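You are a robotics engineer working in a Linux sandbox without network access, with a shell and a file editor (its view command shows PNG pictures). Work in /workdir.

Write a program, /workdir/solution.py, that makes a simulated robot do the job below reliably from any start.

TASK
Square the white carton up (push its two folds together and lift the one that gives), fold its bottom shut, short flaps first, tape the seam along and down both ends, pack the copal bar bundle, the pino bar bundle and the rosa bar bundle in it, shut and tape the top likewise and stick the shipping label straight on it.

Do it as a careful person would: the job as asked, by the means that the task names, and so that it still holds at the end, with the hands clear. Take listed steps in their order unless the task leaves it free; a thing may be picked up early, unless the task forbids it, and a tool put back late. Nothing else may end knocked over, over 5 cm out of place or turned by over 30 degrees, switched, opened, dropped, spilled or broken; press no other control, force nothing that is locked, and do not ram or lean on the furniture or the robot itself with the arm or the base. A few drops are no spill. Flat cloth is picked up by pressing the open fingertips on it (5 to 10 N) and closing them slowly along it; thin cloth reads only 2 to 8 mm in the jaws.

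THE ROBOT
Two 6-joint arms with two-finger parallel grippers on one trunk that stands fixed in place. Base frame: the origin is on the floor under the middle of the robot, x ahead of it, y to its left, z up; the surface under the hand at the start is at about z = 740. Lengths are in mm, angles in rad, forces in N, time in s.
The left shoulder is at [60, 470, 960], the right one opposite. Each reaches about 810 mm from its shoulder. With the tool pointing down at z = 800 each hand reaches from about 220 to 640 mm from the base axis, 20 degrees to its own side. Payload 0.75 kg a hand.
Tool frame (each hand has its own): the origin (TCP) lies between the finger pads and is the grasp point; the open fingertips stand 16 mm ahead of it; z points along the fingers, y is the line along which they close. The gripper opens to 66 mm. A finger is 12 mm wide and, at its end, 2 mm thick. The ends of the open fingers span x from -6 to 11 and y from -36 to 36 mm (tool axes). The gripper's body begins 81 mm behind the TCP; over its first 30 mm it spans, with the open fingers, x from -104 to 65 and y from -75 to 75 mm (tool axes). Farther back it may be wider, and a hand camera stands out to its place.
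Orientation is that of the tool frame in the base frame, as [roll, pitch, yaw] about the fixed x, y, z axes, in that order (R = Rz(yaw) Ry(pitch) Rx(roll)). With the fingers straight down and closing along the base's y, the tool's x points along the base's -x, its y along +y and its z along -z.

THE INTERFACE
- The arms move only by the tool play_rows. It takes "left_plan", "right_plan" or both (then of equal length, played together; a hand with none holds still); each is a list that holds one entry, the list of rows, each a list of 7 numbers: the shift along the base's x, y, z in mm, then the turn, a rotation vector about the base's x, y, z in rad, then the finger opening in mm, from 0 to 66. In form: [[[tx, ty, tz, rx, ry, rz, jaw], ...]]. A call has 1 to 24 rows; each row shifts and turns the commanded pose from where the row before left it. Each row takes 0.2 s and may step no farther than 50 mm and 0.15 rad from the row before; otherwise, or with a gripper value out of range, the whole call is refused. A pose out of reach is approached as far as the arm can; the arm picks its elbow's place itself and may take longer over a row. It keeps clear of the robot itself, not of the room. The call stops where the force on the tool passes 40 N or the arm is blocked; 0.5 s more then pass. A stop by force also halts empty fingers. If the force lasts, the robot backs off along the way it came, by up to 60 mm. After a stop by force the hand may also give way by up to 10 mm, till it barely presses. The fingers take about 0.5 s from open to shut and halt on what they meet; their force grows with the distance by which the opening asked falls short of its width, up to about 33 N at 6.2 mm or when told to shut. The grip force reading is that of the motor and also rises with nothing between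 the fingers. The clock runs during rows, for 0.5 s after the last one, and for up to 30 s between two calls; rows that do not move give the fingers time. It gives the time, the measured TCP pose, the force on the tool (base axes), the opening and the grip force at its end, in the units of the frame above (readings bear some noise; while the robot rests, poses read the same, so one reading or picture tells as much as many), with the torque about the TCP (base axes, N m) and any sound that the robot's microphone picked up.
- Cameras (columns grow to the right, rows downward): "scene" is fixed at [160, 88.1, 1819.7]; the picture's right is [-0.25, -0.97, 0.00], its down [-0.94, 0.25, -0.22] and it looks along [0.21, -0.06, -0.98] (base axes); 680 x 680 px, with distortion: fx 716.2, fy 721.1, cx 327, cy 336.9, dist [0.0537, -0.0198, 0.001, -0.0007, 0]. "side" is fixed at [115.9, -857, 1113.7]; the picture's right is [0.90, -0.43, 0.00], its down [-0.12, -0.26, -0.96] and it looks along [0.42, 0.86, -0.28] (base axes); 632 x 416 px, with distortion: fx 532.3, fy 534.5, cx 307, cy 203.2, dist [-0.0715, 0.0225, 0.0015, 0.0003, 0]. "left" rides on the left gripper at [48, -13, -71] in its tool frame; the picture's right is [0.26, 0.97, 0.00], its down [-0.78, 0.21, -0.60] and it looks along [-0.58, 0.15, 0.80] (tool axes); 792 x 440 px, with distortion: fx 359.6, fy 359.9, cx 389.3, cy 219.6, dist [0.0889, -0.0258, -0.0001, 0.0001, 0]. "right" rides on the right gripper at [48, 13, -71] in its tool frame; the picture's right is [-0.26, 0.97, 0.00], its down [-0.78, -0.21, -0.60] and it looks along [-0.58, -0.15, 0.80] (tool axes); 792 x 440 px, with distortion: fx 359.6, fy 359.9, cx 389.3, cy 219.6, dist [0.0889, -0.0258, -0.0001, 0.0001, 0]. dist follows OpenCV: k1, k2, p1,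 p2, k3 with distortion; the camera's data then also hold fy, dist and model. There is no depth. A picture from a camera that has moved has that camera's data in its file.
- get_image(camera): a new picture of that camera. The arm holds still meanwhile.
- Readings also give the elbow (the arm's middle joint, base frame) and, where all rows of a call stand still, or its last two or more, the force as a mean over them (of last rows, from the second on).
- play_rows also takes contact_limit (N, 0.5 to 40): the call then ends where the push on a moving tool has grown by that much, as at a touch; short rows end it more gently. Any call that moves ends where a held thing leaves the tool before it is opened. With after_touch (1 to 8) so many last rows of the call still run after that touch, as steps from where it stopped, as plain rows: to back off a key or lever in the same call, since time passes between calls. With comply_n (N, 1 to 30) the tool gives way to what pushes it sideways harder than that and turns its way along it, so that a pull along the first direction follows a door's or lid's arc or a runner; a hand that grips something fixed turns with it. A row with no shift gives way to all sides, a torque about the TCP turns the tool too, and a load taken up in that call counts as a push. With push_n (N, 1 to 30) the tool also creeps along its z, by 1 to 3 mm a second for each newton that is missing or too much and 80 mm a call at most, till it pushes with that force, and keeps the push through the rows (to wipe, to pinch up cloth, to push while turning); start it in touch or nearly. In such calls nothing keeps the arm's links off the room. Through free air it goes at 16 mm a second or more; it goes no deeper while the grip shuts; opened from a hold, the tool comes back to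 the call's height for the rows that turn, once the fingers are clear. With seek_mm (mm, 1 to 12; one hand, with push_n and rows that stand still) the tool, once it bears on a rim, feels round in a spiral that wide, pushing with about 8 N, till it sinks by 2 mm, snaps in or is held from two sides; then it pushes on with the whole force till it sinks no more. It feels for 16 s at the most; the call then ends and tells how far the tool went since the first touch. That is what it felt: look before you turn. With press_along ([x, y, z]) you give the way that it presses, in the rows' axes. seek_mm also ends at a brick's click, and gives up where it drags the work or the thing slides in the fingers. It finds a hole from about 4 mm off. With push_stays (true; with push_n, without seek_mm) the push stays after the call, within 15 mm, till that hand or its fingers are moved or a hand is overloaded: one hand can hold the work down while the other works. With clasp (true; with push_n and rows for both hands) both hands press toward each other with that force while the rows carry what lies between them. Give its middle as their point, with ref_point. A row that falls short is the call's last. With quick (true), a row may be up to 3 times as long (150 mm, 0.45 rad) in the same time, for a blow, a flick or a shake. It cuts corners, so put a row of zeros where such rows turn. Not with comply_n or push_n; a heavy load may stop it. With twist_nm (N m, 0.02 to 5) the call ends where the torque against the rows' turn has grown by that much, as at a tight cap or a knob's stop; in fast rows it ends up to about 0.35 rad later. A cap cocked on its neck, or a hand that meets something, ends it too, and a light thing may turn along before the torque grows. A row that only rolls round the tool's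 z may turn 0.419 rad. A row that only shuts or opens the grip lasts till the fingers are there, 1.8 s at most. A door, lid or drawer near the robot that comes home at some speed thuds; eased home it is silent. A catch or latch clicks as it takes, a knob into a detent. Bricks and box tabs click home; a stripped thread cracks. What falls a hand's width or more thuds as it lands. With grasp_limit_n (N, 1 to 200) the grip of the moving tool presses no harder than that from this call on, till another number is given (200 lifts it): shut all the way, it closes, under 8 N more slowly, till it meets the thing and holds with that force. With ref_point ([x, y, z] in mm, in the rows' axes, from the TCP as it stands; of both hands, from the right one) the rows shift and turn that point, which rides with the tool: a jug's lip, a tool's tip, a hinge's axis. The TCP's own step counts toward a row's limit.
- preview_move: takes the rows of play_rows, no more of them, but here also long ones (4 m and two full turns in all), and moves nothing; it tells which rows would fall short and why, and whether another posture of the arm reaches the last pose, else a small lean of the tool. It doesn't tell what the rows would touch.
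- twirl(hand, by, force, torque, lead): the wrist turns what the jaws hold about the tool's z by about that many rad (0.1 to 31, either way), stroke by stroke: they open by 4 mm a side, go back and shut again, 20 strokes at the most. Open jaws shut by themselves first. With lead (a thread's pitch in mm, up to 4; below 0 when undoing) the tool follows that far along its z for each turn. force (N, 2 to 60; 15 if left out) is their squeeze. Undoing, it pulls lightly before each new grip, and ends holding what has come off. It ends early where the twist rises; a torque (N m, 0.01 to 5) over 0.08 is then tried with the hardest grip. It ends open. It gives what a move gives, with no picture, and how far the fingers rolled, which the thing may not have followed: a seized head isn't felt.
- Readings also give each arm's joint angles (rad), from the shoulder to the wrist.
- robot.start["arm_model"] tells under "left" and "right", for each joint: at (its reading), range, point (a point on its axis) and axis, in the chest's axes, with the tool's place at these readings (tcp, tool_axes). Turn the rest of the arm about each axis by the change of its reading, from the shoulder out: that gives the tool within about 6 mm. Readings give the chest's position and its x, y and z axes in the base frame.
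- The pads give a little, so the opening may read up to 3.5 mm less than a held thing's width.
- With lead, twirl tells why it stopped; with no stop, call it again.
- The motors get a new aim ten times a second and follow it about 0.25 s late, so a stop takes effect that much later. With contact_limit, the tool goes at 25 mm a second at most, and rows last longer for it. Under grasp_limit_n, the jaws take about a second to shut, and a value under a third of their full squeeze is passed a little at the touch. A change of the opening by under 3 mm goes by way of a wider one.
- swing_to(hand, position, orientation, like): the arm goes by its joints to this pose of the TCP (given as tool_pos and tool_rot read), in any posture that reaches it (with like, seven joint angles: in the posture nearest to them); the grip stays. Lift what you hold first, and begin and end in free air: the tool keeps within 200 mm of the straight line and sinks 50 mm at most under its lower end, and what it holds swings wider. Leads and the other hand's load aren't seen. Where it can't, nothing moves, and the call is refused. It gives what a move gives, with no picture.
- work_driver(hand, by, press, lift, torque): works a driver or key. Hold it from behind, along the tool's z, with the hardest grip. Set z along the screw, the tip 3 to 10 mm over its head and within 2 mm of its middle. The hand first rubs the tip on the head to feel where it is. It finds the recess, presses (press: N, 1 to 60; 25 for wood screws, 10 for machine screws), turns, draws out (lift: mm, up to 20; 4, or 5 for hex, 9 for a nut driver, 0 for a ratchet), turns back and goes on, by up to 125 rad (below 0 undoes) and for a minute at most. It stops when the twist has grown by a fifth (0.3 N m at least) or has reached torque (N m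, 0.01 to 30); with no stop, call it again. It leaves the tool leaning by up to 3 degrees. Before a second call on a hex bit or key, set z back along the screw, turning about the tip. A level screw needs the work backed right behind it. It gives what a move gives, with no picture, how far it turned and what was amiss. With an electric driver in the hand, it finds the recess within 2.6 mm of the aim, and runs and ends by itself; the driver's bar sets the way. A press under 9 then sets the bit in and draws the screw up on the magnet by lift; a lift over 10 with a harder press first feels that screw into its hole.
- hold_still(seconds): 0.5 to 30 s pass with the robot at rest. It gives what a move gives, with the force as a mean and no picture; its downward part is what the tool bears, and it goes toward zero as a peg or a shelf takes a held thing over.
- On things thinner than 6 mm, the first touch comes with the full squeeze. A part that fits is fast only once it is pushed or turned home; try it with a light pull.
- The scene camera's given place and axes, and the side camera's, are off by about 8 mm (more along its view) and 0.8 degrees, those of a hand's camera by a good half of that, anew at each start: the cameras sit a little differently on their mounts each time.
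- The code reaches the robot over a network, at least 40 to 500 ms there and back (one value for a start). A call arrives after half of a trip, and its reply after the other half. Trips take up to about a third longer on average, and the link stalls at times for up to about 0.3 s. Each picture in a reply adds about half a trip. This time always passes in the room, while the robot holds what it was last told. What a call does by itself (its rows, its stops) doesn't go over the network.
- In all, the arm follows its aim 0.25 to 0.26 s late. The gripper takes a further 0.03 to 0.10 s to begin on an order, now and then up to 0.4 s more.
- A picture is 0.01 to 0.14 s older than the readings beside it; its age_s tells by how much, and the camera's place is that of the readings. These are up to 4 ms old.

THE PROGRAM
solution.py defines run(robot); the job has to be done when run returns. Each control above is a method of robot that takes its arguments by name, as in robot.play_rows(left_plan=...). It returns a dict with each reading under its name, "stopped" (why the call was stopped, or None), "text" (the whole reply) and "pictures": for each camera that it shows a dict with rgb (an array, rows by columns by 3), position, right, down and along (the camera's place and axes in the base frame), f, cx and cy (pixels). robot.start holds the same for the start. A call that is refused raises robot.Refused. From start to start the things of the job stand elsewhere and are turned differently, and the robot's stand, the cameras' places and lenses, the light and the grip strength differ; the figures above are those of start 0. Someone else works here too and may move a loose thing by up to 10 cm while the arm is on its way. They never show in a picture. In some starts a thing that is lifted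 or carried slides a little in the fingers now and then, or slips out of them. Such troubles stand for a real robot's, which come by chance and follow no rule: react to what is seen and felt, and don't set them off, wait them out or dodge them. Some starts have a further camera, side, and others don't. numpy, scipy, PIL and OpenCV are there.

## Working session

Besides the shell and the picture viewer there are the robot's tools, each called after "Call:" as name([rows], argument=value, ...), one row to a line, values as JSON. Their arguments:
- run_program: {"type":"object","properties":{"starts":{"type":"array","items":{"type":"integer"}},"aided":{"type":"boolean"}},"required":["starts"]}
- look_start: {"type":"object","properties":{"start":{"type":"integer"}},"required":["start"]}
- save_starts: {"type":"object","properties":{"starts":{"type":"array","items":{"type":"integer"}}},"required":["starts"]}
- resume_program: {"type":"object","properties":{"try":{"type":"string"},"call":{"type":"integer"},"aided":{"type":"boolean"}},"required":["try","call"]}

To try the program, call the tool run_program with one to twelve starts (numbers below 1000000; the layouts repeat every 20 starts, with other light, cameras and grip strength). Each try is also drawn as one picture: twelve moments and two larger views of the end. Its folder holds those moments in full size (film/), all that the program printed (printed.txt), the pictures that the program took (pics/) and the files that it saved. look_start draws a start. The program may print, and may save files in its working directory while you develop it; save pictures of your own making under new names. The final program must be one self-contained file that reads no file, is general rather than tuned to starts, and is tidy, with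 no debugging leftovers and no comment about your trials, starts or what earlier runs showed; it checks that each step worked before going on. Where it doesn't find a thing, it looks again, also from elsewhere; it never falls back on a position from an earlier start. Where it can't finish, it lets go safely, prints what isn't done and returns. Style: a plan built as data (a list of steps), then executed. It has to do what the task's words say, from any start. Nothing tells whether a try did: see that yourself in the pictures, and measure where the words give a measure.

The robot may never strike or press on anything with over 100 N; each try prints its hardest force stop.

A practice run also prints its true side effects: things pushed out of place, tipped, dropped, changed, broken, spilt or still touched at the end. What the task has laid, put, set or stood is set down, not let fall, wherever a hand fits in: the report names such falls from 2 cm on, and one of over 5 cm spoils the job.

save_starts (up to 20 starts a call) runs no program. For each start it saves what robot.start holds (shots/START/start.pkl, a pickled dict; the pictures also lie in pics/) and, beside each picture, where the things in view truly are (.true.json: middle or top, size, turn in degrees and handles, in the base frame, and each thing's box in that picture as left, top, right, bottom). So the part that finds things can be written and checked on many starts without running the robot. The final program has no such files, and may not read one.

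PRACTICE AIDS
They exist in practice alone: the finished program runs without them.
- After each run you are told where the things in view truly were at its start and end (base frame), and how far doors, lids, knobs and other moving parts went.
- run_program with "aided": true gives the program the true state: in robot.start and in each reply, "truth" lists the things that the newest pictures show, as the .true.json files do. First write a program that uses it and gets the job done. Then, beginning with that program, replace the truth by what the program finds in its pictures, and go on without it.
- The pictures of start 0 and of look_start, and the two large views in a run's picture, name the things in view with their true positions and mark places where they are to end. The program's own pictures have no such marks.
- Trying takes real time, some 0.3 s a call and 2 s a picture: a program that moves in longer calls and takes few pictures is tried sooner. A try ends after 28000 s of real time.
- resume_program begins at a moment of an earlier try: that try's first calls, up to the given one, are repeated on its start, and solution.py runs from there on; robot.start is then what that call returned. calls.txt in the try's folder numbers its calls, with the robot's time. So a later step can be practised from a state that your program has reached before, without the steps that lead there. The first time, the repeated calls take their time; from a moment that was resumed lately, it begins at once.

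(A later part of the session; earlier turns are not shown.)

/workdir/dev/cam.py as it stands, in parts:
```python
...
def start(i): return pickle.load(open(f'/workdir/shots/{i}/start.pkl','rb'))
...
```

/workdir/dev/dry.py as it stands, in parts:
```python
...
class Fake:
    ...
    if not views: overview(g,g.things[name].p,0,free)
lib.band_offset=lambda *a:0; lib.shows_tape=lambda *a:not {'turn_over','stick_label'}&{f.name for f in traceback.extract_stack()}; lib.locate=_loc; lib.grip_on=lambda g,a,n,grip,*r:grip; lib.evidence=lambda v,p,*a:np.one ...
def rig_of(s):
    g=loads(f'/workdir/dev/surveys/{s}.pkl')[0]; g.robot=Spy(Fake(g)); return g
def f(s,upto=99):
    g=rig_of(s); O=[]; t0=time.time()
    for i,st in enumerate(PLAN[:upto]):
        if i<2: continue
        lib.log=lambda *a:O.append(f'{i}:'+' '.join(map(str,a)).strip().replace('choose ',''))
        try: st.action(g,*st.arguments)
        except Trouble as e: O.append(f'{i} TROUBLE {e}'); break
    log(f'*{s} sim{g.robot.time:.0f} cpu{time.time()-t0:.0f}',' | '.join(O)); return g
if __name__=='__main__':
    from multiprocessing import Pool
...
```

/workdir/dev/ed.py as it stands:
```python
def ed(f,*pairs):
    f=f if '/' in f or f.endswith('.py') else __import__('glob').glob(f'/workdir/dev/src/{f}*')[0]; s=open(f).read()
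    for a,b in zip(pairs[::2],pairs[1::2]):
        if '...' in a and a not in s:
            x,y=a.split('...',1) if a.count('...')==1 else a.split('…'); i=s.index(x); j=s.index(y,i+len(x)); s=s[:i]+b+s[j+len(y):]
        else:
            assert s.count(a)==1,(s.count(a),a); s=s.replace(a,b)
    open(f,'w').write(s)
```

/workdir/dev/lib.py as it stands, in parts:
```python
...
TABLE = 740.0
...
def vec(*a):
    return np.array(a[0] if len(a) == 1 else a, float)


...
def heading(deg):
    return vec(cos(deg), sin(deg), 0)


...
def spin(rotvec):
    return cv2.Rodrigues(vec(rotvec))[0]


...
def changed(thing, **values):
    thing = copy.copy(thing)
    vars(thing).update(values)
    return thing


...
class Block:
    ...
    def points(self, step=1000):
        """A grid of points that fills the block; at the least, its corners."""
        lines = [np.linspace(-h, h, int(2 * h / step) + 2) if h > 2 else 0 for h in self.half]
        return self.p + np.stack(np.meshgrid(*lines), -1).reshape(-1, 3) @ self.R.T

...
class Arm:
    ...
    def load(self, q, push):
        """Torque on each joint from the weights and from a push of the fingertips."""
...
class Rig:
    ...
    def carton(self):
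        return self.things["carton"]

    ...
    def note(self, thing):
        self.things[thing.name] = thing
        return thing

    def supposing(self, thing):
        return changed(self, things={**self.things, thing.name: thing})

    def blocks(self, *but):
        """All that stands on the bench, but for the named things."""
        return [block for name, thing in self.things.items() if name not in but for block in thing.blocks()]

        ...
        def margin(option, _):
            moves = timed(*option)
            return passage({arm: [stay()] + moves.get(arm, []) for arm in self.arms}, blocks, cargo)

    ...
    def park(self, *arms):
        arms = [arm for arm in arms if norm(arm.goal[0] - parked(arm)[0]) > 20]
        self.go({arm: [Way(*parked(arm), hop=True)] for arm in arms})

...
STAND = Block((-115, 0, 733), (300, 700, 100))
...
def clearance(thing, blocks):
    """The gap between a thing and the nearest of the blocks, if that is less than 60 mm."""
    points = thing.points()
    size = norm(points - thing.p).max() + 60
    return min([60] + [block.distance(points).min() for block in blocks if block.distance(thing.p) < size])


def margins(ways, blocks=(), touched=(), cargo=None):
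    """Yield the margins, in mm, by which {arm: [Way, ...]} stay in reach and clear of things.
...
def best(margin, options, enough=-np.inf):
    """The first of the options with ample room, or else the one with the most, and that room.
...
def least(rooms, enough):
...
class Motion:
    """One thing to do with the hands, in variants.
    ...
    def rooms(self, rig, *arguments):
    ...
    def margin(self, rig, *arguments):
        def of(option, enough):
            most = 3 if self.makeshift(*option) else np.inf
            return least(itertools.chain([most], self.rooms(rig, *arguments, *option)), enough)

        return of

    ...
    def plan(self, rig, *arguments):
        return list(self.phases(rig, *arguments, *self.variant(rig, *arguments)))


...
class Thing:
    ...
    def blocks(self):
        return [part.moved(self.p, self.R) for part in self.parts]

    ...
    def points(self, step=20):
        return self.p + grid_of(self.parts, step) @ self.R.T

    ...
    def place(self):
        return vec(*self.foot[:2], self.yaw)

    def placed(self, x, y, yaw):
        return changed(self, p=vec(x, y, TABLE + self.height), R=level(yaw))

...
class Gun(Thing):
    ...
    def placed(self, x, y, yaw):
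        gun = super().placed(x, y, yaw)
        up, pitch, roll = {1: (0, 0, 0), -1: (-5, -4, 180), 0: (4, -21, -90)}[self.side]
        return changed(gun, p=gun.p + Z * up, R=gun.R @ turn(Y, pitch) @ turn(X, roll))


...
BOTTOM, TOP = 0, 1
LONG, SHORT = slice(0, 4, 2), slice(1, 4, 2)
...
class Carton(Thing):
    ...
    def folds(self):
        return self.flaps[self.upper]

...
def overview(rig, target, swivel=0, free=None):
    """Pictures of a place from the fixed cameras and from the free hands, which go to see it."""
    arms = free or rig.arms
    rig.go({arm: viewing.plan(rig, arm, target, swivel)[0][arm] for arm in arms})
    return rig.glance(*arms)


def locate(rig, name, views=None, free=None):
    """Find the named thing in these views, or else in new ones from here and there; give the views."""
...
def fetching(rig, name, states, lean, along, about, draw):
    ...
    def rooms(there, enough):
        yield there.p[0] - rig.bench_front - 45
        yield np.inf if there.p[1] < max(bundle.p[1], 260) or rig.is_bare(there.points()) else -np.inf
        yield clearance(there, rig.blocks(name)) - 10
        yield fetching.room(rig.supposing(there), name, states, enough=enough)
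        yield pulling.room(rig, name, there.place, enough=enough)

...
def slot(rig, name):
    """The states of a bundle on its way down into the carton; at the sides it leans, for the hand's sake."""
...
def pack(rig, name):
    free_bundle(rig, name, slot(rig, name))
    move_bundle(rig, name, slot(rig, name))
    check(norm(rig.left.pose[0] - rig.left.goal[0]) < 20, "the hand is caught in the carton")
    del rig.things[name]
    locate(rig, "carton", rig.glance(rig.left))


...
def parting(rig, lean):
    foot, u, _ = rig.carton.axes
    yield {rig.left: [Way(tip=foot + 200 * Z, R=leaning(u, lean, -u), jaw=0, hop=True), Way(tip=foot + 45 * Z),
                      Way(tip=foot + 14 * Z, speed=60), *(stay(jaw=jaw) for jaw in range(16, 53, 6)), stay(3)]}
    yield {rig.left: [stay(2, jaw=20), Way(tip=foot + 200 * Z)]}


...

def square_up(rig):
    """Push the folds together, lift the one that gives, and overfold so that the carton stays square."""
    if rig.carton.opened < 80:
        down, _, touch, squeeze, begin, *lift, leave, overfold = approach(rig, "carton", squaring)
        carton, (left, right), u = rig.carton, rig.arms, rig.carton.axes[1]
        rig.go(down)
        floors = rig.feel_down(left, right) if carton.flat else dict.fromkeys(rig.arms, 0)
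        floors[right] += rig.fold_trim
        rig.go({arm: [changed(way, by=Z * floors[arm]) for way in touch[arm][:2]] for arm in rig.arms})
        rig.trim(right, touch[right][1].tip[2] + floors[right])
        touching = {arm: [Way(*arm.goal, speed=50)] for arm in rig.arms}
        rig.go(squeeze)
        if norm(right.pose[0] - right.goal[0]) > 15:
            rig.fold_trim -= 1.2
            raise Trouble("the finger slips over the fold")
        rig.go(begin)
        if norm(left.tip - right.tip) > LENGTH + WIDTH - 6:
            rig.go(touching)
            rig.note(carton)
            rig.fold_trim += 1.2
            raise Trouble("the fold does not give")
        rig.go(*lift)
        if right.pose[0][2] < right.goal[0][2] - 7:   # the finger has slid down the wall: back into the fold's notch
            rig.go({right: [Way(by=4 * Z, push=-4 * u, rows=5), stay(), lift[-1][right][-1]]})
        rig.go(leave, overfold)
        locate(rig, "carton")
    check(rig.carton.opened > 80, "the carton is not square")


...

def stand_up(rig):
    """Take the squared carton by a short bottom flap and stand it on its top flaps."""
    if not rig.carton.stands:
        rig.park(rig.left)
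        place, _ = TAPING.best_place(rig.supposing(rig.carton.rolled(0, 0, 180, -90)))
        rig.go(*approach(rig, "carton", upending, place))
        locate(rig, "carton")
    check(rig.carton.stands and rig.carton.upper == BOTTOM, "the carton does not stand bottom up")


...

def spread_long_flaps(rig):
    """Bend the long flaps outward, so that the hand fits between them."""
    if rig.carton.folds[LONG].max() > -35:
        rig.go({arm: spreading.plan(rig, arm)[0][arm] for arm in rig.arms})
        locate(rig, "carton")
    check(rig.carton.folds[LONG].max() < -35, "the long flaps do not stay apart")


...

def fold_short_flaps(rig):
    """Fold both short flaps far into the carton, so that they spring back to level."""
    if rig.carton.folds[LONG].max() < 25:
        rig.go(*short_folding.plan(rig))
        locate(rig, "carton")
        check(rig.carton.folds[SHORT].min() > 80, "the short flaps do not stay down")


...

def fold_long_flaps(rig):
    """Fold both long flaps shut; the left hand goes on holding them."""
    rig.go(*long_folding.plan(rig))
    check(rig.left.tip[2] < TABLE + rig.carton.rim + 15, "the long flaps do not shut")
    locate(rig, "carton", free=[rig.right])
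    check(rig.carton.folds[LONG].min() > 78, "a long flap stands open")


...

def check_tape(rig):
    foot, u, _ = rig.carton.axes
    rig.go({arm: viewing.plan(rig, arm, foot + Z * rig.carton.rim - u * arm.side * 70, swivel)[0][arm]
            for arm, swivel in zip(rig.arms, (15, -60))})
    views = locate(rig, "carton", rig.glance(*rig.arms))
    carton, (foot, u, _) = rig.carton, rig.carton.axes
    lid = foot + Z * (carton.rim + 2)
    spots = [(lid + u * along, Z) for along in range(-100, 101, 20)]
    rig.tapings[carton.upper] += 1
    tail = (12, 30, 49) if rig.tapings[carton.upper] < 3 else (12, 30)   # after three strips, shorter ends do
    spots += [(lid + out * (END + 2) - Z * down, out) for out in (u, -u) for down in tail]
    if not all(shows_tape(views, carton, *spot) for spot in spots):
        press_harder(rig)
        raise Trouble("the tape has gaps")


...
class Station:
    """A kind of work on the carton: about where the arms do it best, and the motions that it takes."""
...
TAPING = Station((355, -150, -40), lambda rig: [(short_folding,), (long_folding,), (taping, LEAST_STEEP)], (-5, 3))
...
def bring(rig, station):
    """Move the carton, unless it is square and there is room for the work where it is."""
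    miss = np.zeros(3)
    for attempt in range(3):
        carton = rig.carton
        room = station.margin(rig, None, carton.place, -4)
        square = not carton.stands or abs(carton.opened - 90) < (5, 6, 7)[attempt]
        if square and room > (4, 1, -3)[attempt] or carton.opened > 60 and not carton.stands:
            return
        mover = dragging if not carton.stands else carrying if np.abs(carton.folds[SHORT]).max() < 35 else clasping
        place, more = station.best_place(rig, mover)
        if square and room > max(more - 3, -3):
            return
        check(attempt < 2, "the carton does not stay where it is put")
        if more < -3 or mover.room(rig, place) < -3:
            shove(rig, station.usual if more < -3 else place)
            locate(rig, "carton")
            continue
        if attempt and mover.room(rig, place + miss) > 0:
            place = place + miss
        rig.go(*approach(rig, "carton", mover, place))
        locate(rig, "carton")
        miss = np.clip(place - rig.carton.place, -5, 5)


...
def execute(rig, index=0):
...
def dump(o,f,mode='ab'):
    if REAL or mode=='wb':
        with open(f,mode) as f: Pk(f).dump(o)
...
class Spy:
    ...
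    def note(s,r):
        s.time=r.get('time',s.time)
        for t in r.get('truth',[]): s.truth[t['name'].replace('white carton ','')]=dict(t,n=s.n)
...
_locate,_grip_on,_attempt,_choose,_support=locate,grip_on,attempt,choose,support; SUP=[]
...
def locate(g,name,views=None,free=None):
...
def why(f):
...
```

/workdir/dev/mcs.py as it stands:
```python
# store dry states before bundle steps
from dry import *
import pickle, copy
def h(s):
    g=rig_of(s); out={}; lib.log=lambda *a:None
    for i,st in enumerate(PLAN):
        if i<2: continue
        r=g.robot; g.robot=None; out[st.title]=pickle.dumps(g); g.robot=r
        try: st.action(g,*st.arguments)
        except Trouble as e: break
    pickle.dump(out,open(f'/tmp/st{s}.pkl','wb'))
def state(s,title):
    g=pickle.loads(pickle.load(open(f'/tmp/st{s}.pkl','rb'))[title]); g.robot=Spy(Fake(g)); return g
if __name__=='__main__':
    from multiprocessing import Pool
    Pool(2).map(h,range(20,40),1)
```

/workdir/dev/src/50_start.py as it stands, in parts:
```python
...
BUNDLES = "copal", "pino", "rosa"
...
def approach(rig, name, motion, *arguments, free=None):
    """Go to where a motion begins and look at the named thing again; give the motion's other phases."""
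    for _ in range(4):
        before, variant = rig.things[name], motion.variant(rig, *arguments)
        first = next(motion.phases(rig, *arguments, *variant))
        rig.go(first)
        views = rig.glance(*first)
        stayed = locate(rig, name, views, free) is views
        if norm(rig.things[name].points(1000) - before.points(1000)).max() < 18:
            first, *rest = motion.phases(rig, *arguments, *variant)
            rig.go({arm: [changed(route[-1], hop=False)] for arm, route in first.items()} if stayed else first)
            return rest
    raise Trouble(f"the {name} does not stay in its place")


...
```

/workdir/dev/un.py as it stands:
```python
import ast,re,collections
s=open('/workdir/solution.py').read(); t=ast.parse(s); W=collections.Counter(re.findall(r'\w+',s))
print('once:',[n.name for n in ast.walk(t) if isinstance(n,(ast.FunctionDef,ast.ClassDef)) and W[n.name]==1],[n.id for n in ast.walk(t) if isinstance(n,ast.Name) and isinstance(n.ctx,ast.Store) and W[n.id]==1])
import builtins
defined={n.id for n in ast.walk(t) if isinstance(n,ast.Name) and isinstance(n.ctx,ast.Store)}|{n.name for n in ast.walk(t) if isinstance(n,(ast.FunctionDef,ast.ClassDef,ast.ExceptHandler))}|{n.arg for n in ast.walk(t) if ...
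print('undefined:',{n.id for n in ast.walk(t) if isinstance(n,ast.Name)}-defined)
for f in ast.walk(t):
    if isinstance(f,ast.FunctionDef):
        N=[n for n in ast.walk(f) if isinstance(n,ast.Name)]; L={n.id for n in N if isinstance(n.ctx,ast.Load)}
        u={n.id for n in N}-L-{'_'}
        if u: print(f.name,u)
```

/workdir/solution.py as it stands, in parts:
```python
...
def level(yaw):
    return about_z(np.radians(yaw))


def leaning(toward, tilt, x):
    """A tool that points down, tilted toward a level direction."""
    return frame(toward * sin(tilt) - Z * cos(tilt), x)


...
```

```bash
cd /workdir/dev; export OMP_NUM_THREADS=1; python3 - <<'E'
from ed import ed
ed('45','''        yield newest, within   # it may have moved meanwhile
''','''        yield newest, within   # it may have moved meanwhile
        yield [view for view in gathered if view.arm], 60   # from right above, open flaps show only their cut edges
''')
E
./mk.py; grep -n "choose" lib.py | tail -8; sed -n '/^class DevRig/,$p' lib.py | cut -c1-170 | head -70; sed -n 1,165p src/55_bundles.py
```

```text
23 19:06
814:def choose(what, margin, options):
868:        return choose(self.purpose, self.margin(rig, *arguments), self.options)
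1539:        place = choose(pulling.purpose, lambda at, enough: least(rooms(bundle.placed(*at), enough), enough), places)
1614:    move_bundle(rig, name, states(choose("lay a bundle aside", margin, places)))
2501:_locate,_grip_on,_attempt,_choose,_support=locate,grip_on,attempt,choose,support; SUP=[]
2546:def choose(what,margin,options):
2550:    else: log('  choose',what.split()[0],o if o is None else I(o),f'm{m:.0f} {time.time()-t:.0f}s')
2555:    t=time.time(); o,m=_bp(s,*a); log('  choose work',o if o is None else I(o),f'm{m:.0f} {time.time()-t:.0f}s'); return o,m
class DevRig(Rig):
    shift=None; heard=""; fold_trim=0.; tapings=collections.Counter()
    def __getstate__(s): return {k:v for k,v in vars(s).items() if k not in('robot','album')}
    def __copy__(s): o=object.__new__(type(s)); vars(o).update(vars(s)); return o
    def true(s,name): return true_thing(s.robot.truth,name,s.shift)
    def call(s,control,**a):
        n=s.robot.n
        try: Rig.call(s,control,**a)
        finally:
            if s.robot.n>n and REAL:
                r=s.robot.reply; h=str(r.get('heard') or '')
                if h: log('  heard',f'#{s.robot.n}',{k:h.count(k) for k in('rip','snap','thud','click','crack') if k in h} or h)
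                if r['stopped']: s.say(control)
                for k in r:
                    if 'out of reach' in k: s.say(control); log('#0',k,r[k])
                dump(dict(n=s.robot.n,time=r['time'],control=control,args=a,truth=s.robot.truth,arms=s.arms,heard=h,text=r['text'] if r['stopped'] else '',torque=[r[x.nam
    def look(s,c):
        v=Rig.look(s,c); v.n=s.robot.n; dump(dict(view=v,truth=s.robot.truth,things=s.things,shift=s.shift),'views.pkl'); return v
    def feel_down(s,*a):
        h=Rig.feel_down(s,*a)
        if REAL: log('  floors',{a.name[0]:round(float(v),1) for a,v in h.items()})
        return h
    def say(s,tag,*x):
        log(f"#{s.robot.n} {tag}",*[f"| {a.name[0]} {I(a.tip)} F{I(a.force)} w{a.width:.0f}" for a in s.arms],*x)
_locate,_grip_on,_attempt,_choose,_support=locate,grip_on,attempt,choose,support; SUP=[]
def support(*a,**k):
    r=_support(*a,**k); SUP.append(int(10*r)); return r
def locate(g,name,views=None,free=None):
    old=g.things[name]; SUP.clear()
    try: out=_locate(g,name,views,free)
    except Trouble:
        t=g.true(name); log(f'  LOST {name} #{g.robot.n}',SUP[:12],t and (cstr(t) if name=='carton' else (I(t.p),round(t.yaw),t.tilt)))
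        if not(HELP and t): raise
        g.note(changed(old,**vars(t))); return g.glance(*g.arms)
    a,t=g.things[name],g.true(name); s=f'  see {name} #{g.robot.n} {cstr(a) if name=="carton" else I(a.place)} s{SUP[:5]} moved{I(error_of(a,old)[[0,1,3]])}'
    if t:
        e=error_of(a,t); bad=np.abs(e[:4]).max()>6 or np.abs(e).max()>9; s+=f' err{I(e)}'+' BAD'*int(bad)
        if bad and HELP: g.note(changed(a,**vars(t)))
    log(s); return out
def grip_on(g,arm,name,grip,*a):
    SUP.clear(); r=_grip_on(g,arm,name,grip,*a); t=None
    if name=='gun': t=gun_truth(g)
    elif g.true(name): t=changed(g.things[name].held(arm.tip,arm.pose[1],grip),p=g.true(name).p).grip(arm.tip,arm.pose[1])
    s=f'  grip {name} #{g.robot.n} meant{gstr(grip)} seen{gstr(r)} true{gstr(t)} s{SUP} w{arm.width}'
    if name=='label' and t: s=f"  grip label #{g.robot.n} s{SUP} seen{r and (I(r[0]),round(-yaw_of(r[1][:,2]),1))} true{I(t[0])} {wrap(g.true(name).yaw-yaw_of(arm.pose[1]
    if name=='gun' and t:
        e=(Gun.roller-r[0])@r[1]@t[1].T-(Gun.roller-t[0]) if r else vec(99,0,0); s+=f' roller err{I(e)}'
        if HELP and norm(e)>8: r=t; s+=' BAD'
    log(s); return r
def why(f):
    global margins
    W=[]; old=margins
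    def spy(ways,blocks=(),touched=(),cargo=None):
        names=[a.name[0]+k for a in ways for k in('.reach','.jump')]+[f'{a.name[0]}.{k}' for a in ways for k in['bench','stand','footL','colL','footR','colR']+[f'b{I(b.p)
        for k,m in zip(names,old(ways,blocks,touched,cargo)):
            i=np.unravel_index(m.argmin(),m.shape); x=''
            if 'reach' in k:
                a=[a for a in ways if a.name[0]==k[0]][0]; p,R,_=poses(a,ways[a],999); q=a.ik(p[i[0]],R[i[0]])-a.offsets; j=np.minimum(q-JOINT_MIN,JOINT_MAX-q); x=f'q{j.a
            W.append((m.min(),f'{k}{[int(j) for j in i]}{x}')); yield m
    margins=spy
    try: m=f()
    finally: margins=old
    return f'm{m:.0f} '+(min(W)[1] if min(W)[0]<=m else 'thing')*int(m<10)
def variant(s,rig,*a):
    o,m=best(s.margin(rig,*a),s.options)
    if m<TALK or s.purpose=='tape the seam': log('  plan',s.purpose,*[x for x in a if isinstance(x,int)],o,why(lambda:least(s.rooms(rig,*a,*o),-np.inf)))
    if m<-3 and REAL: raise Trouble('there is no room to '+s.purpose)
    return o
Motion.variant=variant; TALK=4; SPLIT={}
def choose(what,margin,options):
# ---------------------------------------------------------------- steps: the bundles

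WORK_AREA = Block((330, -250, TABLE), (190, 370, 200))   # what both hands reach, with room for them
FLOOR = 2 * CARD
SLOTS = dict(zip(BUNDLES, (-1, 1, 0)))                   # near side, far side, middle


def lowering(arm, states, grip):
    """Phases that take a bundle through the states, let go of it and go back."""
    yield {arm: [state.brought(grip, speed=100) for state in states] + [stay()]}
    yield {arm: [stay(4, jaw=38)] + [state.gripped(grip, speed=100) for state in states[-2::-1]]}


@Motion("move a bundle", (10, 20, 28), (0, 20, -20), (0, 180), (10, 30, -5), touches=("carton",))
def fetching(rig, name, states, lean, along, about, draw):
    bundle = rig.things[name]
    bundle = changed(bundle, R=bundle.R @ level(about))
    grip = vec(along, 0, 13.5), leaning(X, lean, -X)
    raised = bundle.shifted(32 * Z - draw * bundle.R[:, 0] * bundle.R[0, 0])
    yield {rig.left: [bundle.gripped(grip, 100 * Z, jaw=48, hop=True)]}
    yield {rig.left: [bundle.gripped(grip, 18 * Z), bundle.gripped(grip, speed=30), stay(2), stay(4, jaw=0)]}
    yield {rig.left: [raised.brought(grip, speed=80), raised.shifted(Z * (states[0].p - raised.p)).brought(grip),
                      states[0].brought(grip, hop=True)]}
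    yield from lowering(rig.left, states, grip)


@Motion("pull a bundle free", (-55, 55, 0), (10, 30, 48, -15), (0, 180), (0, 22, -22), touches=("carton",))
def pulling(rig, name, place, along, lean, about, cant):
    bundle = rig.things[name]
    grip = vec(along, 0, 13.5 + abs(cant) / 6), level(about) @ turn(X, cant) @ leaning(X, lean, -X)
    yield {rig.left: [bundle.gripped(grip, 100 * Z, jaw=50, hop=True)]}
    yield {rig.left: [bundle.gripped(grip, 18 * Z), bundle.gripped(grip, speed=30), stay(2), stay(4, jaw=0),
                      *(state.brought(grip, speed=60) for state in bundle.sliding(place)),
                      stay(), stay(4, jaw=50), Way(by=100 * Z)]}


def free_bundle(rig, name, states):
    """Pull a bundle into the open if there is no room to fetch it from where it lies."""
    def rooms(there, enough):
        yield there.p[0] - rig.bench_front - 45
        yield np.inf if there.p[1] < max(bundle.p[1], 260) or rig.is_bare(there.points()) else -np.inf
        yield clearance(there, rig.blocks(name)) - 10
        yield fetching.room(rig.supposing(there), name, states, enough=enough)
        yield pulling.room(rig, name, there.place, enough=enough)

    bundle = rig.things[name]
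    if fetching.room(rig, name, states) < -3:
        places = [bundle.place + far * heading(way) + swivel * Z
                  for far in (40, 75, 110) for swivel in (0, 25, -25) for way in range(0, 360, 30)]
        place = choose(pulling.purpose, lambda at, enough: least(rooms(bundle.placed(*at), enough), enough), places)
        rig.park(rig.right)
        rig.go(*approach(rig, name, pulling, name, place))
        locate(rig, name, rig.glance(rig.left))


def band_offset(view, bundle):
    """How far along the bundle the hand's view shows its 50 mm wide band off the middle; None if it is not seen."""
    points = bundle.p + np.mgrid[-75:76, -10:11:5, 24:25].T[0] @ bundle.R.T
    _, green, blue = view.colours(points).T
    tint = np.median(np.abs(blue / green - 0.93) * (view.pixels(points)[0] > 3), axis=1)
    rise = np.correlate(tint, np.repeat((-1, 1), 12) / 12)
    contrast = np.minimum(rise[:-50], -rise[50:])
    return contrast.argmax() - len(contrast) / 2 if contrast.max() > 0.016 else None


def move_bundle(rig, name, states):
    arm = rig.left

    def holds():
        return 20 < arm.width < 40

    def go_holding(phase):
        rig.go(phase)
        check(holds(), f"the {name} bundle is not in the hand")

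    def seen_grip():
        views = rig.glance(arm)
        if lying.top != "band":
            return grip_on(rig, arm, name, meant, (8, 0, 3, 0, 6), views) or meant
        offset = band_offset(views[-1], lying.held(arm.tip, arm.pose[1], meant))
        if offset is None:
            return None
        grip = meant[0] - offset * X, meant[1]
        return grip_on(rig, arm, name, grip, (2, 0, 3, 0, 6), views) or grip

    rig.park(rig.right)
    take, carry, *_ = approach(rig, name, fetching, name, states)
    lying, meant = rig.things[name], states[0].grip(carry[arm][-1].tip, carry[arm][-1].R)
    go_holding(take)
    taken = seen_grip()
    check(taken and abs(taken[0][0] - meant[0][0]) < 18, f"the {name} bundle has moved")
    try:
        go_holding(carry)
        lower, leave = lowering(arm, states, ((seen_grip() or taken)[0], meant[1]))
        go_holding(lower)
    except Trouble:
        if holds():
            raised, high, over = carry[arm]
            rig.go({arm: [Way(by=Z * (over.tip - arm.tip), speed=80), changed(high, hop=True)]},
                   *lowering(arm, [raised.leaves, lying], meant))
        raise
    rig.go(leave)


def make_room(rig, name):
    """Lay a bundle aside if it lies where the carton is to be worked on."""
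    def states(place):
        return [bundle.placed(*place).shifted(Z * up) for up in (40, 10, 0.5)]

    def margin(place, enough):
        there = bundle.placed(*place)
        points = there.points()
        if WORK_AREA.distance(points).min() < 0 or not rig.is_bare(there.p + (points - there.p) * 1.15):
            return -np.inf
        gap = clearance(there, rig.blocks(name)) - 18
        return gap if gap <= enough else min(gap, fetching.room(rig, name, states(place), enough=enough))

    if WORK_AREA.distance(rig.things[name].points()).min() > -3:
        return
    locate(rig, name, rig.glance())
    free_bundle(rig, name, [rig.things[name].placed(420, 220, 0).shifted(120 * Z)])
    bundle = rig.things[name]
    places = sorted(itertools.product(range(280, 660, 20), range(140, 480, 15), (0, -25, 25, -50, -90)),
                    key=lambda place: norm(place[:2] - bundle.p[:2]) + abs(place[2]) / 2)
    move_bundle(rig, name, states(choose("lay a bundle aside", margin, places)))
    rig.go({rig.left: [Way(by=70 * Z)]})
    locate(rig, name, rig.glance(rig.left))
    check(WORK_AREA.distance(rig.things[name].points()).min() > -12, f"the {name} bundle is still in the way")


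def slot(rig, name):
    """The states of a bundle on its way down into the carton; at the sides it leans, for the hand's sake."""
    carton, (foot, u, n), side = rig.carton, rig.carton.axes, SLOTS[name]
    foot = foot - sum(out * FLAP / 2 * sin(np.clip(carton.fold(out), 0, 22)) for out in (u, -u))
    bundle = changed(rig.things[name], R=turn(u, 11 * side) @ frame(Z, u))
    return [changed(bundle, p=foot + n * side * out + Z * (FLOOR + 1.3 + 3 * abs(side) + up))
            for out, up in ((18, 180), (27, 25), (30, 0))]


def pack(rig, name):
    free_bundle(rig, name, slot(rig, name))
    move_bundle(rig, name, slot(rig, name))
    check(norm(rig.left.pose[0] - rig.left.goal[0]) < 20, "the hand is caught in the carton")
    del rig.things[name]
    locate(rig, "carton", rig.glance(rig.left))


@Motion("part the bundles", (10, 20, 28), touches=("carton",))
def parting(rig, lean):
    foot, u, _ = rig.carton.axes
    yield {rig.left: [Way(tip=foot + 200 * Z, R=leaning(u, lean, -u), jaw=0, hop=True), Way(tip=foot + 45 * Z),
                      Way(tip=foot + 14 * Z, speed=60), *(stay(jaw=jaw) for jaw in range(16, 53, 6)), stay(3)]}
    yield {rig.left: [stay(2, jaw=20), Way(tip=foot + 200 * Z)]}


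def part_bundles(rig):
    """Push the first two bundles to the walls, so that the third can lie between them."""
    spread, leave = parting.plan(rig)
    rig.go(spread)
    width = rig.left.width
    rig.go(leave)
    check(width > 44, "the bundles do not part")
    locate(rig, "carton", rig.glance(rig.left))
```

```bash
cd /workdir/dev; export OMP_NUM_THREADS=1; cat > nz.py <<'E'
# nz.py seconds seed0 : noisy dry runs with real failure handling
from dry import *
import dry, builtins
P_=builtins.print
lib.log=lambda *a:None; lib.choose=lib._choose
Motion.variant=lambda s,rig,*a:lib._choose(s.purpose,s.margin(rig,*a),s.options)
def run(seed):
    rng=np.random.default_rng(seed); g=rig_of(20+seed%20); g.tapings=collections.Counter(); T=[]; seen={}
    def loc(g,name,views=None,free=None):
        fs={f.name for f in traceback.extract_stack()}; t=g.things[name]; out=views
        if not views or rng.random()<0.15: out=overview(g,t.foot+vec(0,0,min(t.p[2]-TABLE,115)),0,free)
        if name=='carton' and not {'approach','recover'}&fs:
            sd=(9,9,3.5) if 'stand_up' in fs else (7,7,3) if {'square_up','fold_long_flaps','turn_over'}&fs else (4,4,2) if {'bring','check_tape','fold_short_flaps','spread_long_flaps'}&fs else (2,2,.7)
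            for _ in range(20):
                m=t.placed(*t.place+rng.normal(size=3)*sd-2*Z*('fold_long_flaps' in fs))
                if 'stand_up' in fs: m=changed(m,opened=rng.normal(87,2))
                if clearance(m,g.blocks(name)+[STAND])>0: t=m; break
        elif name=='carton': t=t.placed(*t.place+rng.normal(size=3)*(1,1,.4))
        elif name in BUNDLES and rng.random()<0.07:
            for _ in range(20):
                m=t.placed(*t.place+rng.uniform(40,100)*heading(rng.uniform(0,360))+Z*rng.uniform(-15,15))
                if clearance(m,g.blocks(name)+[STAND])>8 and m.points()[:,0].min()>g.bench_front-40: t=m; break
        g.note(t); return out
    def grip(g,a,n,grip,*r):
        if n!='gun': return grip
        return grip[0]+rng.normal(size=3)*(3,.7,2.5),spin(np.radians(rng.normal(size=3)*(1.5,2,.5)))@grip[1]
    def att(g,title,action,*a):
        try: action(g,*a)
        except Trouble as e:
            fs=[f.name for f in traceback.extract_tb(e.__traceback__)]
            T.append(f"{title}: {e} {g.carton.place.round()} {'>'.join(fs[1:4])}")
            r=g.robot; g.robot=None; pickle.dump(g,open(f'/tmp/nz{seed}_{len(T)}.pkl','wb')); g.robot=r
            if len(T)>2 and len({t.split('[')[0] for t in T[-3:]})==1 or len(T)>9: raise SystemExit
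            return False
        return True
    lib.locate,lib.grip_on,lib.attempt=loc,grip,att; lib.print=lambda *a:None; t=time.time(); end='ok'
    try: lib.execute(g,2)
    except SystemExit: end='STUCK'
    except Exception: end='CRASH '+traceback.format_exc()
    P_(seed,end,f'{time.time()-t:.0f}s',*T,sep=' | ',flush=True)
if __name__=='__main__':
    t0=time.time(); s=int(sys.argv[2])
    while time.time()-t0<int(sys.argv[1]): run(s); s+=1
E
timeout 570 python3 nz.py 480 0 2>&1 | cut -c1-700
```

```text
0 | ok | 194s | pack the copal bundle: there is no room to move the hands [361. -63. -45.] pack>move_bundle>go_holding | pack the rosa bundle: there is no room to move the hands [355. -68. -45.] pack>move_bundle>go_holding | tape the top: there is no room to tape the seam [ 364. -161.  -39.] tape_seam><lambda>>choose
1 | ok | 118s
2 | ok | 102s
```

```bash
cd /workdir/dev; export OMP_NUM_THREADS=1; cat > t3.py <<'E'
from nz import *
def ch(what,margin,options):
    o,m=best(margin,options)
    if m<4: P_('   ',what,o,round(m,1),why(lambda:margin(o,-np.inf)))
    return o
lib.choose=ch
for f,n in (('0_1','copal'),('0_2','rosa')):
    g=pickle.load(open(f'/tmp/nz{f}.pkl','rb')); g.robot=Spy(Fake(g)); P_(g.things[n].place.round(),g.carton.place.round(),g.carton.folds,best(fetching.margin(g,n,slot(g,n)),fetching.options))
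    old=lib.passage
    def pas(ways,blocks,cargo):
        r=old(ways,blocks,cargo)
        if cargo: P_(round(r),why(lambda:least(lib.margins(ways,blocks,cargo=cargo),-np.inf)),len(ways[g.left]))
        return r
    lib.passage=pas; pack(g,n); lib.passage=old
E
timeout 100 python3 t3.py
```

```text
[480. 245.   0.] [361. -63. -45.] [-49.   0. -49.  20.] ((20, 20, 0, 10), np.float64(9.612006498553384))
25 m25  11
[354. 311.  83.] [355. -68. -45.] [-49.   0. -49.  20.] ((20, 20, 0, 10), np.float64(16.281549635252794))
17 m17  18
```

```bash
cd /workdir/dev; export OMP_NUM_THREADS=1; python3 - <<'E'
from ed import ed
ed('50','''        stayed = locate(rig, name, views, free) is views
''','''        stayed = locate(rig, name, views, free) is views
        if not stayed:
            rig.park(*(arm for arm in free or rig.arms if arm not in first))
''')
ed('55','''    spread, leave = parting.plan(rig)
''','''    rig.park(rig.right)
    spread, leave = parting.plan(rig)
''')
s=open('nz.py').read()
s=s.replace("def run(seed):","""GOOD=collections.defaultdict(list)
def bp(s,rig,mover=None):
    found,most=None,-np.inf
    for k,pl in enumerate(GOOD[id(s)]+list(s.usual+s.offsets)):
        r=s.margin(rig,mover,pl,max(most,-4))
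        if r>most: found,most=pl,r
        if most>=6 or most>0 and k>len(GOOD[id(s)])+8: break
    if most>0 and not any((found==p).all() for p in GOOD[id(s)]): GOOD[id(s)].append(found)
    return found,most
GOOD[id(TAPING)]+=[vec(355,-150,-46),vec(337,-186,-52),vec(337,-168,-46),vec(319,-186,-52),vec(337,-150,-40)]
Station.best_place=bp
def run(seed):""")
open('nz.py','w').write(s)
E
./mk.py; timeout 420 python3 nz.py 360 3 2>&1 | cut -c1-600
```

```text
23 19:17
3 | ok | 15s
4 | ok | 14s
5 | ok | 13s
6 | STUCK | 351s | fold the long top flaps: there is no room to fold the long flaps [ 320. -191.  -56.] fold_long_flaps>plan><lambda> | place the carton to shut its top: there is no room to push the carton back [ 306. -175.  -55.] bring>shove>approach | place the carton to shut its top: there is no room to push the carton back [ 305. -174.  -54.] bring>shove>approach | place the carton to shut its top: there is no room to push the carton back [ 307. -175.  -55.] bring>shove>approach
```

```bash
cd /workdir/dev; export OMP_NUM_THREADS=1; cat > t3.py <<'E'
from nz import *
def W(m,g,*a):
    o,r=best(m.margin(g,*a),m.options); return f"{m.purpose}{o} "+why(lambda:least(m.rooms(g,*a,*o),-np.inf))
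g=pickle.load(open('/tmp/nz6_1.pkl','rb')); g.robot=Spy(Fake(g)); P_(g.carton.folds,g.bench_front,{n:t.place.round() for n,t in g.things.items()})
for pl in ((320,-191,-56),(306,-175,-55),(337,-186,-52),(345,-195,-58),(355,-150,-46),(340,-150,-40)):
    h=g.supposing(g.carton.placed(*pl)); to=vec(337,-186,-52)
    P_(pl,W(clasping,h,to),'|',W(long_folding,h),'|',W(short_folding,h),'|',W(taping,h,68))
E
timeout 100 python3 t3.py
```

```text
[-49.  88. -49.  88.] 196.0 {'gun': array([ 309., -489.,   18.]), 'feeder': array([520., 192.,  13.]), 'carton': array([ 320., -191.,  -56.]), 'leaflet': array([ 675., -163.,   -1.])}
(320, -191, -56) slide the carton(33, 43) m-15 l.stand[1, 18] | fold the long flaps(-35, 0, 42) m-6 r.footR[1, 20] | fold the short flaps(30, 18, 10) m14  | tape the seam(0, -45, 48) m10 
(306, -175, -55) slide the carton(33, 43) m-19 l.stand[1, 18] | fold the long flaps(-35, 0, 42) m5 r.footR[1, 20] | fold the short flaps(30, 18, 10) m14  | tape the seam(5, -60, 48) m-15 thing
(337, -186, -52) slide the carton(33, 43) m-11 l.stand[12, 18] | fold the long flaps(-35, 45, 42) m9 r.footR[1, 20] | fold the short flaps(30, 18, 10) m14  | tape the seam(0, -45, 48) m21 
(345, -195, -58) slide the carton(33, 35) m-11 l.stand[12, 18] | fold the long flaps(-25, 45, 42) m-9 l.reach[0] | fold the short flaps(30, 18, 10) m13  | tape the seam(0, -45, 48) m7 r.reach[99]
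(355, -150, -46) slide the carton(33, 43) m-11 l.stand[12, 18] | fold the long flaps(-35, 30, 35) m14  | fold the short flaps(30, 18, 10) m14  | tape the seam(-3, -60, 48) m-10 thing
(340, -150, -40) slide the carton(33, 43) m-19 l.stand[1, 17] | fold the long flaps(-35, 30, 35) m14  | fold the short flaps(30, 18, 10) m14  | tape the seam(3, -60, 48) m-11 thing
```

```bash
cd /workdir/dev; export OMP_NUM_THREADS=1; cmp ../solution.py final_087.py && echo "solution is still 087"; cp src/60_carton.py /tmp/60.bak; python3 - <<'E'
from ed import ed
ed('60','''@Motion("slide the carton", (33, 40), (43, 35, 25))
def clasping(rig, place, left_tilt, right_tilt, depth=60):
    def routes(arm, tilt, sense, edge, jaw):
        inward = u * arm.side
        R = leaning(inward, tilt, Z * sense)
''','''@Motion("slide the carton", (0, -20, -35), (33, 40), (43, 35, 25), makeshift=lambda swivel, *_: swivel != 0)
def clasping(rig, place, swivel, left_tilt, right_tilt, depth=60):
    def routes(arm, tilt, sense, edge, jaw):
        inward = u * arm.side
        R = leaning(level(swivel * (arm is rig.left)) @ inward, tilt, Z * sense)
''','''@Motion("push the carton back", (35, 43, 25, 15), (60, 35, 15))
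def shoving(rig, arm, place, tilt, depth):
    for phase in clasping.phases(rig, place, tilt, tilt, depth):''','''@Motion("push the carton back", (35, 43, 25, 15), (60, 35, 15), (0, -30))
def shoving(rig, arm, place, tilt, depth, swivel):
    for phase in clasping.phases(rig, place, swivel, tilt, tilt, depth):''')
E
./mk.py; cat > t3.py <<'E'
from nz import *
def W(m,g,*a):
    o,r=best(m.margin(g,*a),m.options); return f"{o} "+why(lambda:least(m.rooms(g,*a,*o),-np.inf))
g=pickle.load(open('/tmp/nz6_1.pkl','rb')); g.robot=Spy(Fake(g))
for pl in ((320,-191,-56),(306,-175,-55),(337,-186,-52),(345,-195,-58),(355,-150,-46),(340,-150,-40)):
    h=g.supposing(g.carton.placed(*pl)); to=vec(337,-186,-52)
    P_(pl,W(clasping,h,to),[(o,round(least(clasping.rooms(h,to,*o),-99))) for o in ((-20,33,43),(-20,40,43),(-35,33,43),(-35,40,43))])
import mcs
for s in (20,21,30,32):
    g=mcs.state(s,'place the carton to turn it over')
    for d in ((0,0,0),(8,-8,-5),(-6,-6,3),(-8,5,-4)):
        h=g.supposing(g.carton.placed(*g.carton.place+vec(d))); P_(s,h.carton.place.round(),W(clasping,h,vec(350,-110,-62)))
E
timeout 100 python3 t3.py
```

```text
solution is still 087
23 19:28
(320, -191, -56) (-20, 33, 35) m5 r.b[ 425 -424  795][2, 20] [((-20, 33, 43), -14), ((-20, 40, 43), -14), ((-35, 33, 43), -14), ((-35, 40, 43), -14)]
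(306, -175, -55) (-35, 33, 35) m5 r.b[ 425 -424  795][1, 20] [((-20, 33, 43), -13), ((-20, 40, 43), -24), ((-35, 33, 43), -13), ((-35, 40, 43), -13)]
(337, -186, -52) (-20, 33, 35) m10 r.b[ 425 -424  767][12, 39] [((-20, 33, 43), -1), ((-20, 40, 43), -13), ((-35, 33, 43), -1), ((-35, 40, 43), -1)]
(345, -195, -58) (-20, 33, 35) m5 r.b[ 425 -424  767][1, 39] [((-20, 33, 43), -11), ((-20, 40, 43), -13), ((-35, 33, 43), -11), ((-35, 40, 43), -11)]
(355, -150, -46) (-20, 33, 35) m10 r.b[ 425 -424  767][12, 39] [((-20, 33, 43), -1), ((-20, 40, 43), -26), ((-35, 33, 43), -1), ((-35, 40, 43), -1)]
(340, -150, -40) (-35, 33, 35) m9 l.stand[1, 18] [((-20, 33, 43), -14), ((-20, 40, 43), -17), ((-35, 33, 43), -1), ((-35, 40, 43), -19)]
20 [ 337. -150.  -40.] (0, 33, 43) m39 
20 [ 345. -158.  -45.] (0, 33, 43) m45 
20 [ 331. -156.  -37.] (0, 33, 43) m32 
20 [ 329. -145.  -44.] (0, 33, 43) m38 
21 [ 337. -168.  -46.] (0, 33, 43) m45 
21 [ 345. -176.  -51.] (0, 33, 43) m46 
21 [ 331. -174.  -43.] (0, 33, 43) m39 
21 [ 329. -163.  -50.] (0, 33, 43) m45 
30 [ 319. -186.  -52.] (0, 33, 43) m42 
30 [ 327. -194.  -57.] (0, 33, 43) m46 
30 [ 313. -192.  -49.] (0, 33, 43) m33 
30 [ 311. -181.  -56.] (0, 33, 43) m42 
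32 [ 337. -150.  -40.] (0, 33, 43) m39 
32 [ 345. -158.  -45.] (0, 33, 43) m45 
32 [ 331. -156.  -37.] (0, 33, 43) m32 
32 [ 329. -145.  -44.] (0, 33, 43) m38 
```

```bash
cd /workdir/dev; export OMP_NUM_THREADS=1; python3 - <<'E'
from ed import ed
ed('60','''right_tilt, depth=60):''','''right_tilt, depth=None):''',
'''    for both in zip(routes(rig.left, left_tilt, -1''','''    depth = depth or (60 if start.upper == BOTTOM else 27)   # past the end of the bottom's tape, which is slippery
    for both in zip(routes(rig.left, left_tilt, -1''')
E
./mk.py; timeout 100 python3 t3.py | head -7 | cut -c1-80
```

```text
23 19:33
(320, -191, -56) (0, 33, 43) m15  [((-20, 33, 43), 16), ((-20, 40, 43), 8), ((-3
(306, -175, -55) (0, 33, 43) m14  [((-20, 33, 43), 17), ((-20, 40, 43), -4), ((-
(337, -186, -52) (0, 33, 43) m15  [((-20, 33, 43), 26), ((-20, 40, 43), 8), ((-3
(345, -195, -58) (0, 33, 43) m15  [((-20, 33, 43), 20), ((-20, 40, 43), 8), ((-3
(355, -150, -46) (0, 33, 43) m15  [((-20, 33, 43), 26), ((-20, 40, 43), -6), ((-
(340, -150, -40) (0, 33, 43) m14  [((-20, 33, 43), 15), ((-20, 40, 43), 2), ((-3
20 [ 337. -150.  -40.] (0, 33, 43) m39 
```

```bash
cd /workdir/dev; export OMP_NUM_THREADS=1; cp /tmp/60.bak src/60_carton.py; python3 - <<'E'
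from ed import ed
ed('60','''right_tilt, depth=60):''','''right_tilt, depth=None):''',
'''    for both in zip(routes(rig.left, left_tilt, -1''','''    depth = depth or (60 if start.upper == BOTTOM else 27)   # past the end of the bottom's tape, which is slippery
    for both in zip(routes(rig.left, left_tilt, -1''')
ed('70','''        if square and room > (4, 1, -3)[attempt] or carton.opened > 60 and not carton.stands:
            return
        mover = dragging if not carton.stands else carrying if np.abs(carton.folds[SHORT]).max() < 35 else clasping
''','''        mover = dragging if not carton.stands else carrying if np.abs(carton.folds[SHORT]).max() < 35 else clasping
        enough = (1 if mover is clasping and carton.upper == TOP else 4, 1, -3)[attempt]
        if square and room > enough or carton.opened > 60 and not carton.stands:
            return
''')
s=open('nz.py').read()
s=s.replace("if most>=6 or","if k>60 or most>=6 or")
open('nz.py','w').write(s)
E
./mk.py; timeout 300 python3 nz.py 270 6 2>&1 | cut -c1-600
```

```text
23 19:35
6 | ok | 29s | fold the long top flaps: there is no room to fold the long flaps [ 320. -191.  -56.] fold_long_flaps>plan><lambda>
7 | ok | 12s
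8 | ok | 21s | tape the top: there is no room to tape the seam [ 332. -169.  -44.] tape_seam><lambda>>choose
9 | ok | 54s | fold the long top flaps: there is no room to fold the long flaps [ 345. -193.  -57.] fold_long_flaps>plan><lambda>
```

```bash
cd /workdir/dev; export OMP_NUM_THREADS=1; ./mk.py final; python3 un.py; awk 'length>120' ../solution.py; python3 -c "import sys; sys.path.insert(0,'/workdir'); import solution"; diff final_087.py ../solution.py; cp ../solution.py final_088.py
```

```text
23 19:40
once: ['__call__'] []
undefined: set()
1384a1385
>         yield [view for view in gathered if view.arm], 60   # from right above, open flaps show only their cut edges
1425c1426,1429
<         locate(rig, name, rig.glance(*first), free)
---
>         views = rig.glance(*first)
>         stayed = locate(rig, name, views, free) is views
>         if not stayed:
>             rig.park(*(arm for arm in free or rig.arms if arm not in first))
1428c1432
<             rig.go({arm: [changed(route[-1], hop=False)] for arm, route in first.items()})
---
>             rig.go({arm: [changed(route[-1], hop=False)] for arm, route in first.items()} if stayed else first)
1644a1649
>     rig.park(rig.right)
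1700c1705
< def clasping(rig, place, left_tilt, right_tilt, depth=60):
---
> def clasping(rig, place, left_tilt, right_tilt, depth=None):
1714a1720
>     depth = depth or (60 if start.upper == BOTTOM else 27)   # past the end of the bottom's tape, which is slippery
2295,2296d2300
<         if square and room > (4, 1, -3)[attempt] or carton.opened > 60 and not carton.stands:
<             return
2297a2302,2304
>         enough = (1 if mover is clasping and carton.upper == TOP else 4, 1, -3)[attempt]
>         if square and room > enough or carton.opened > 60 and not carton.stands:
>             return
```

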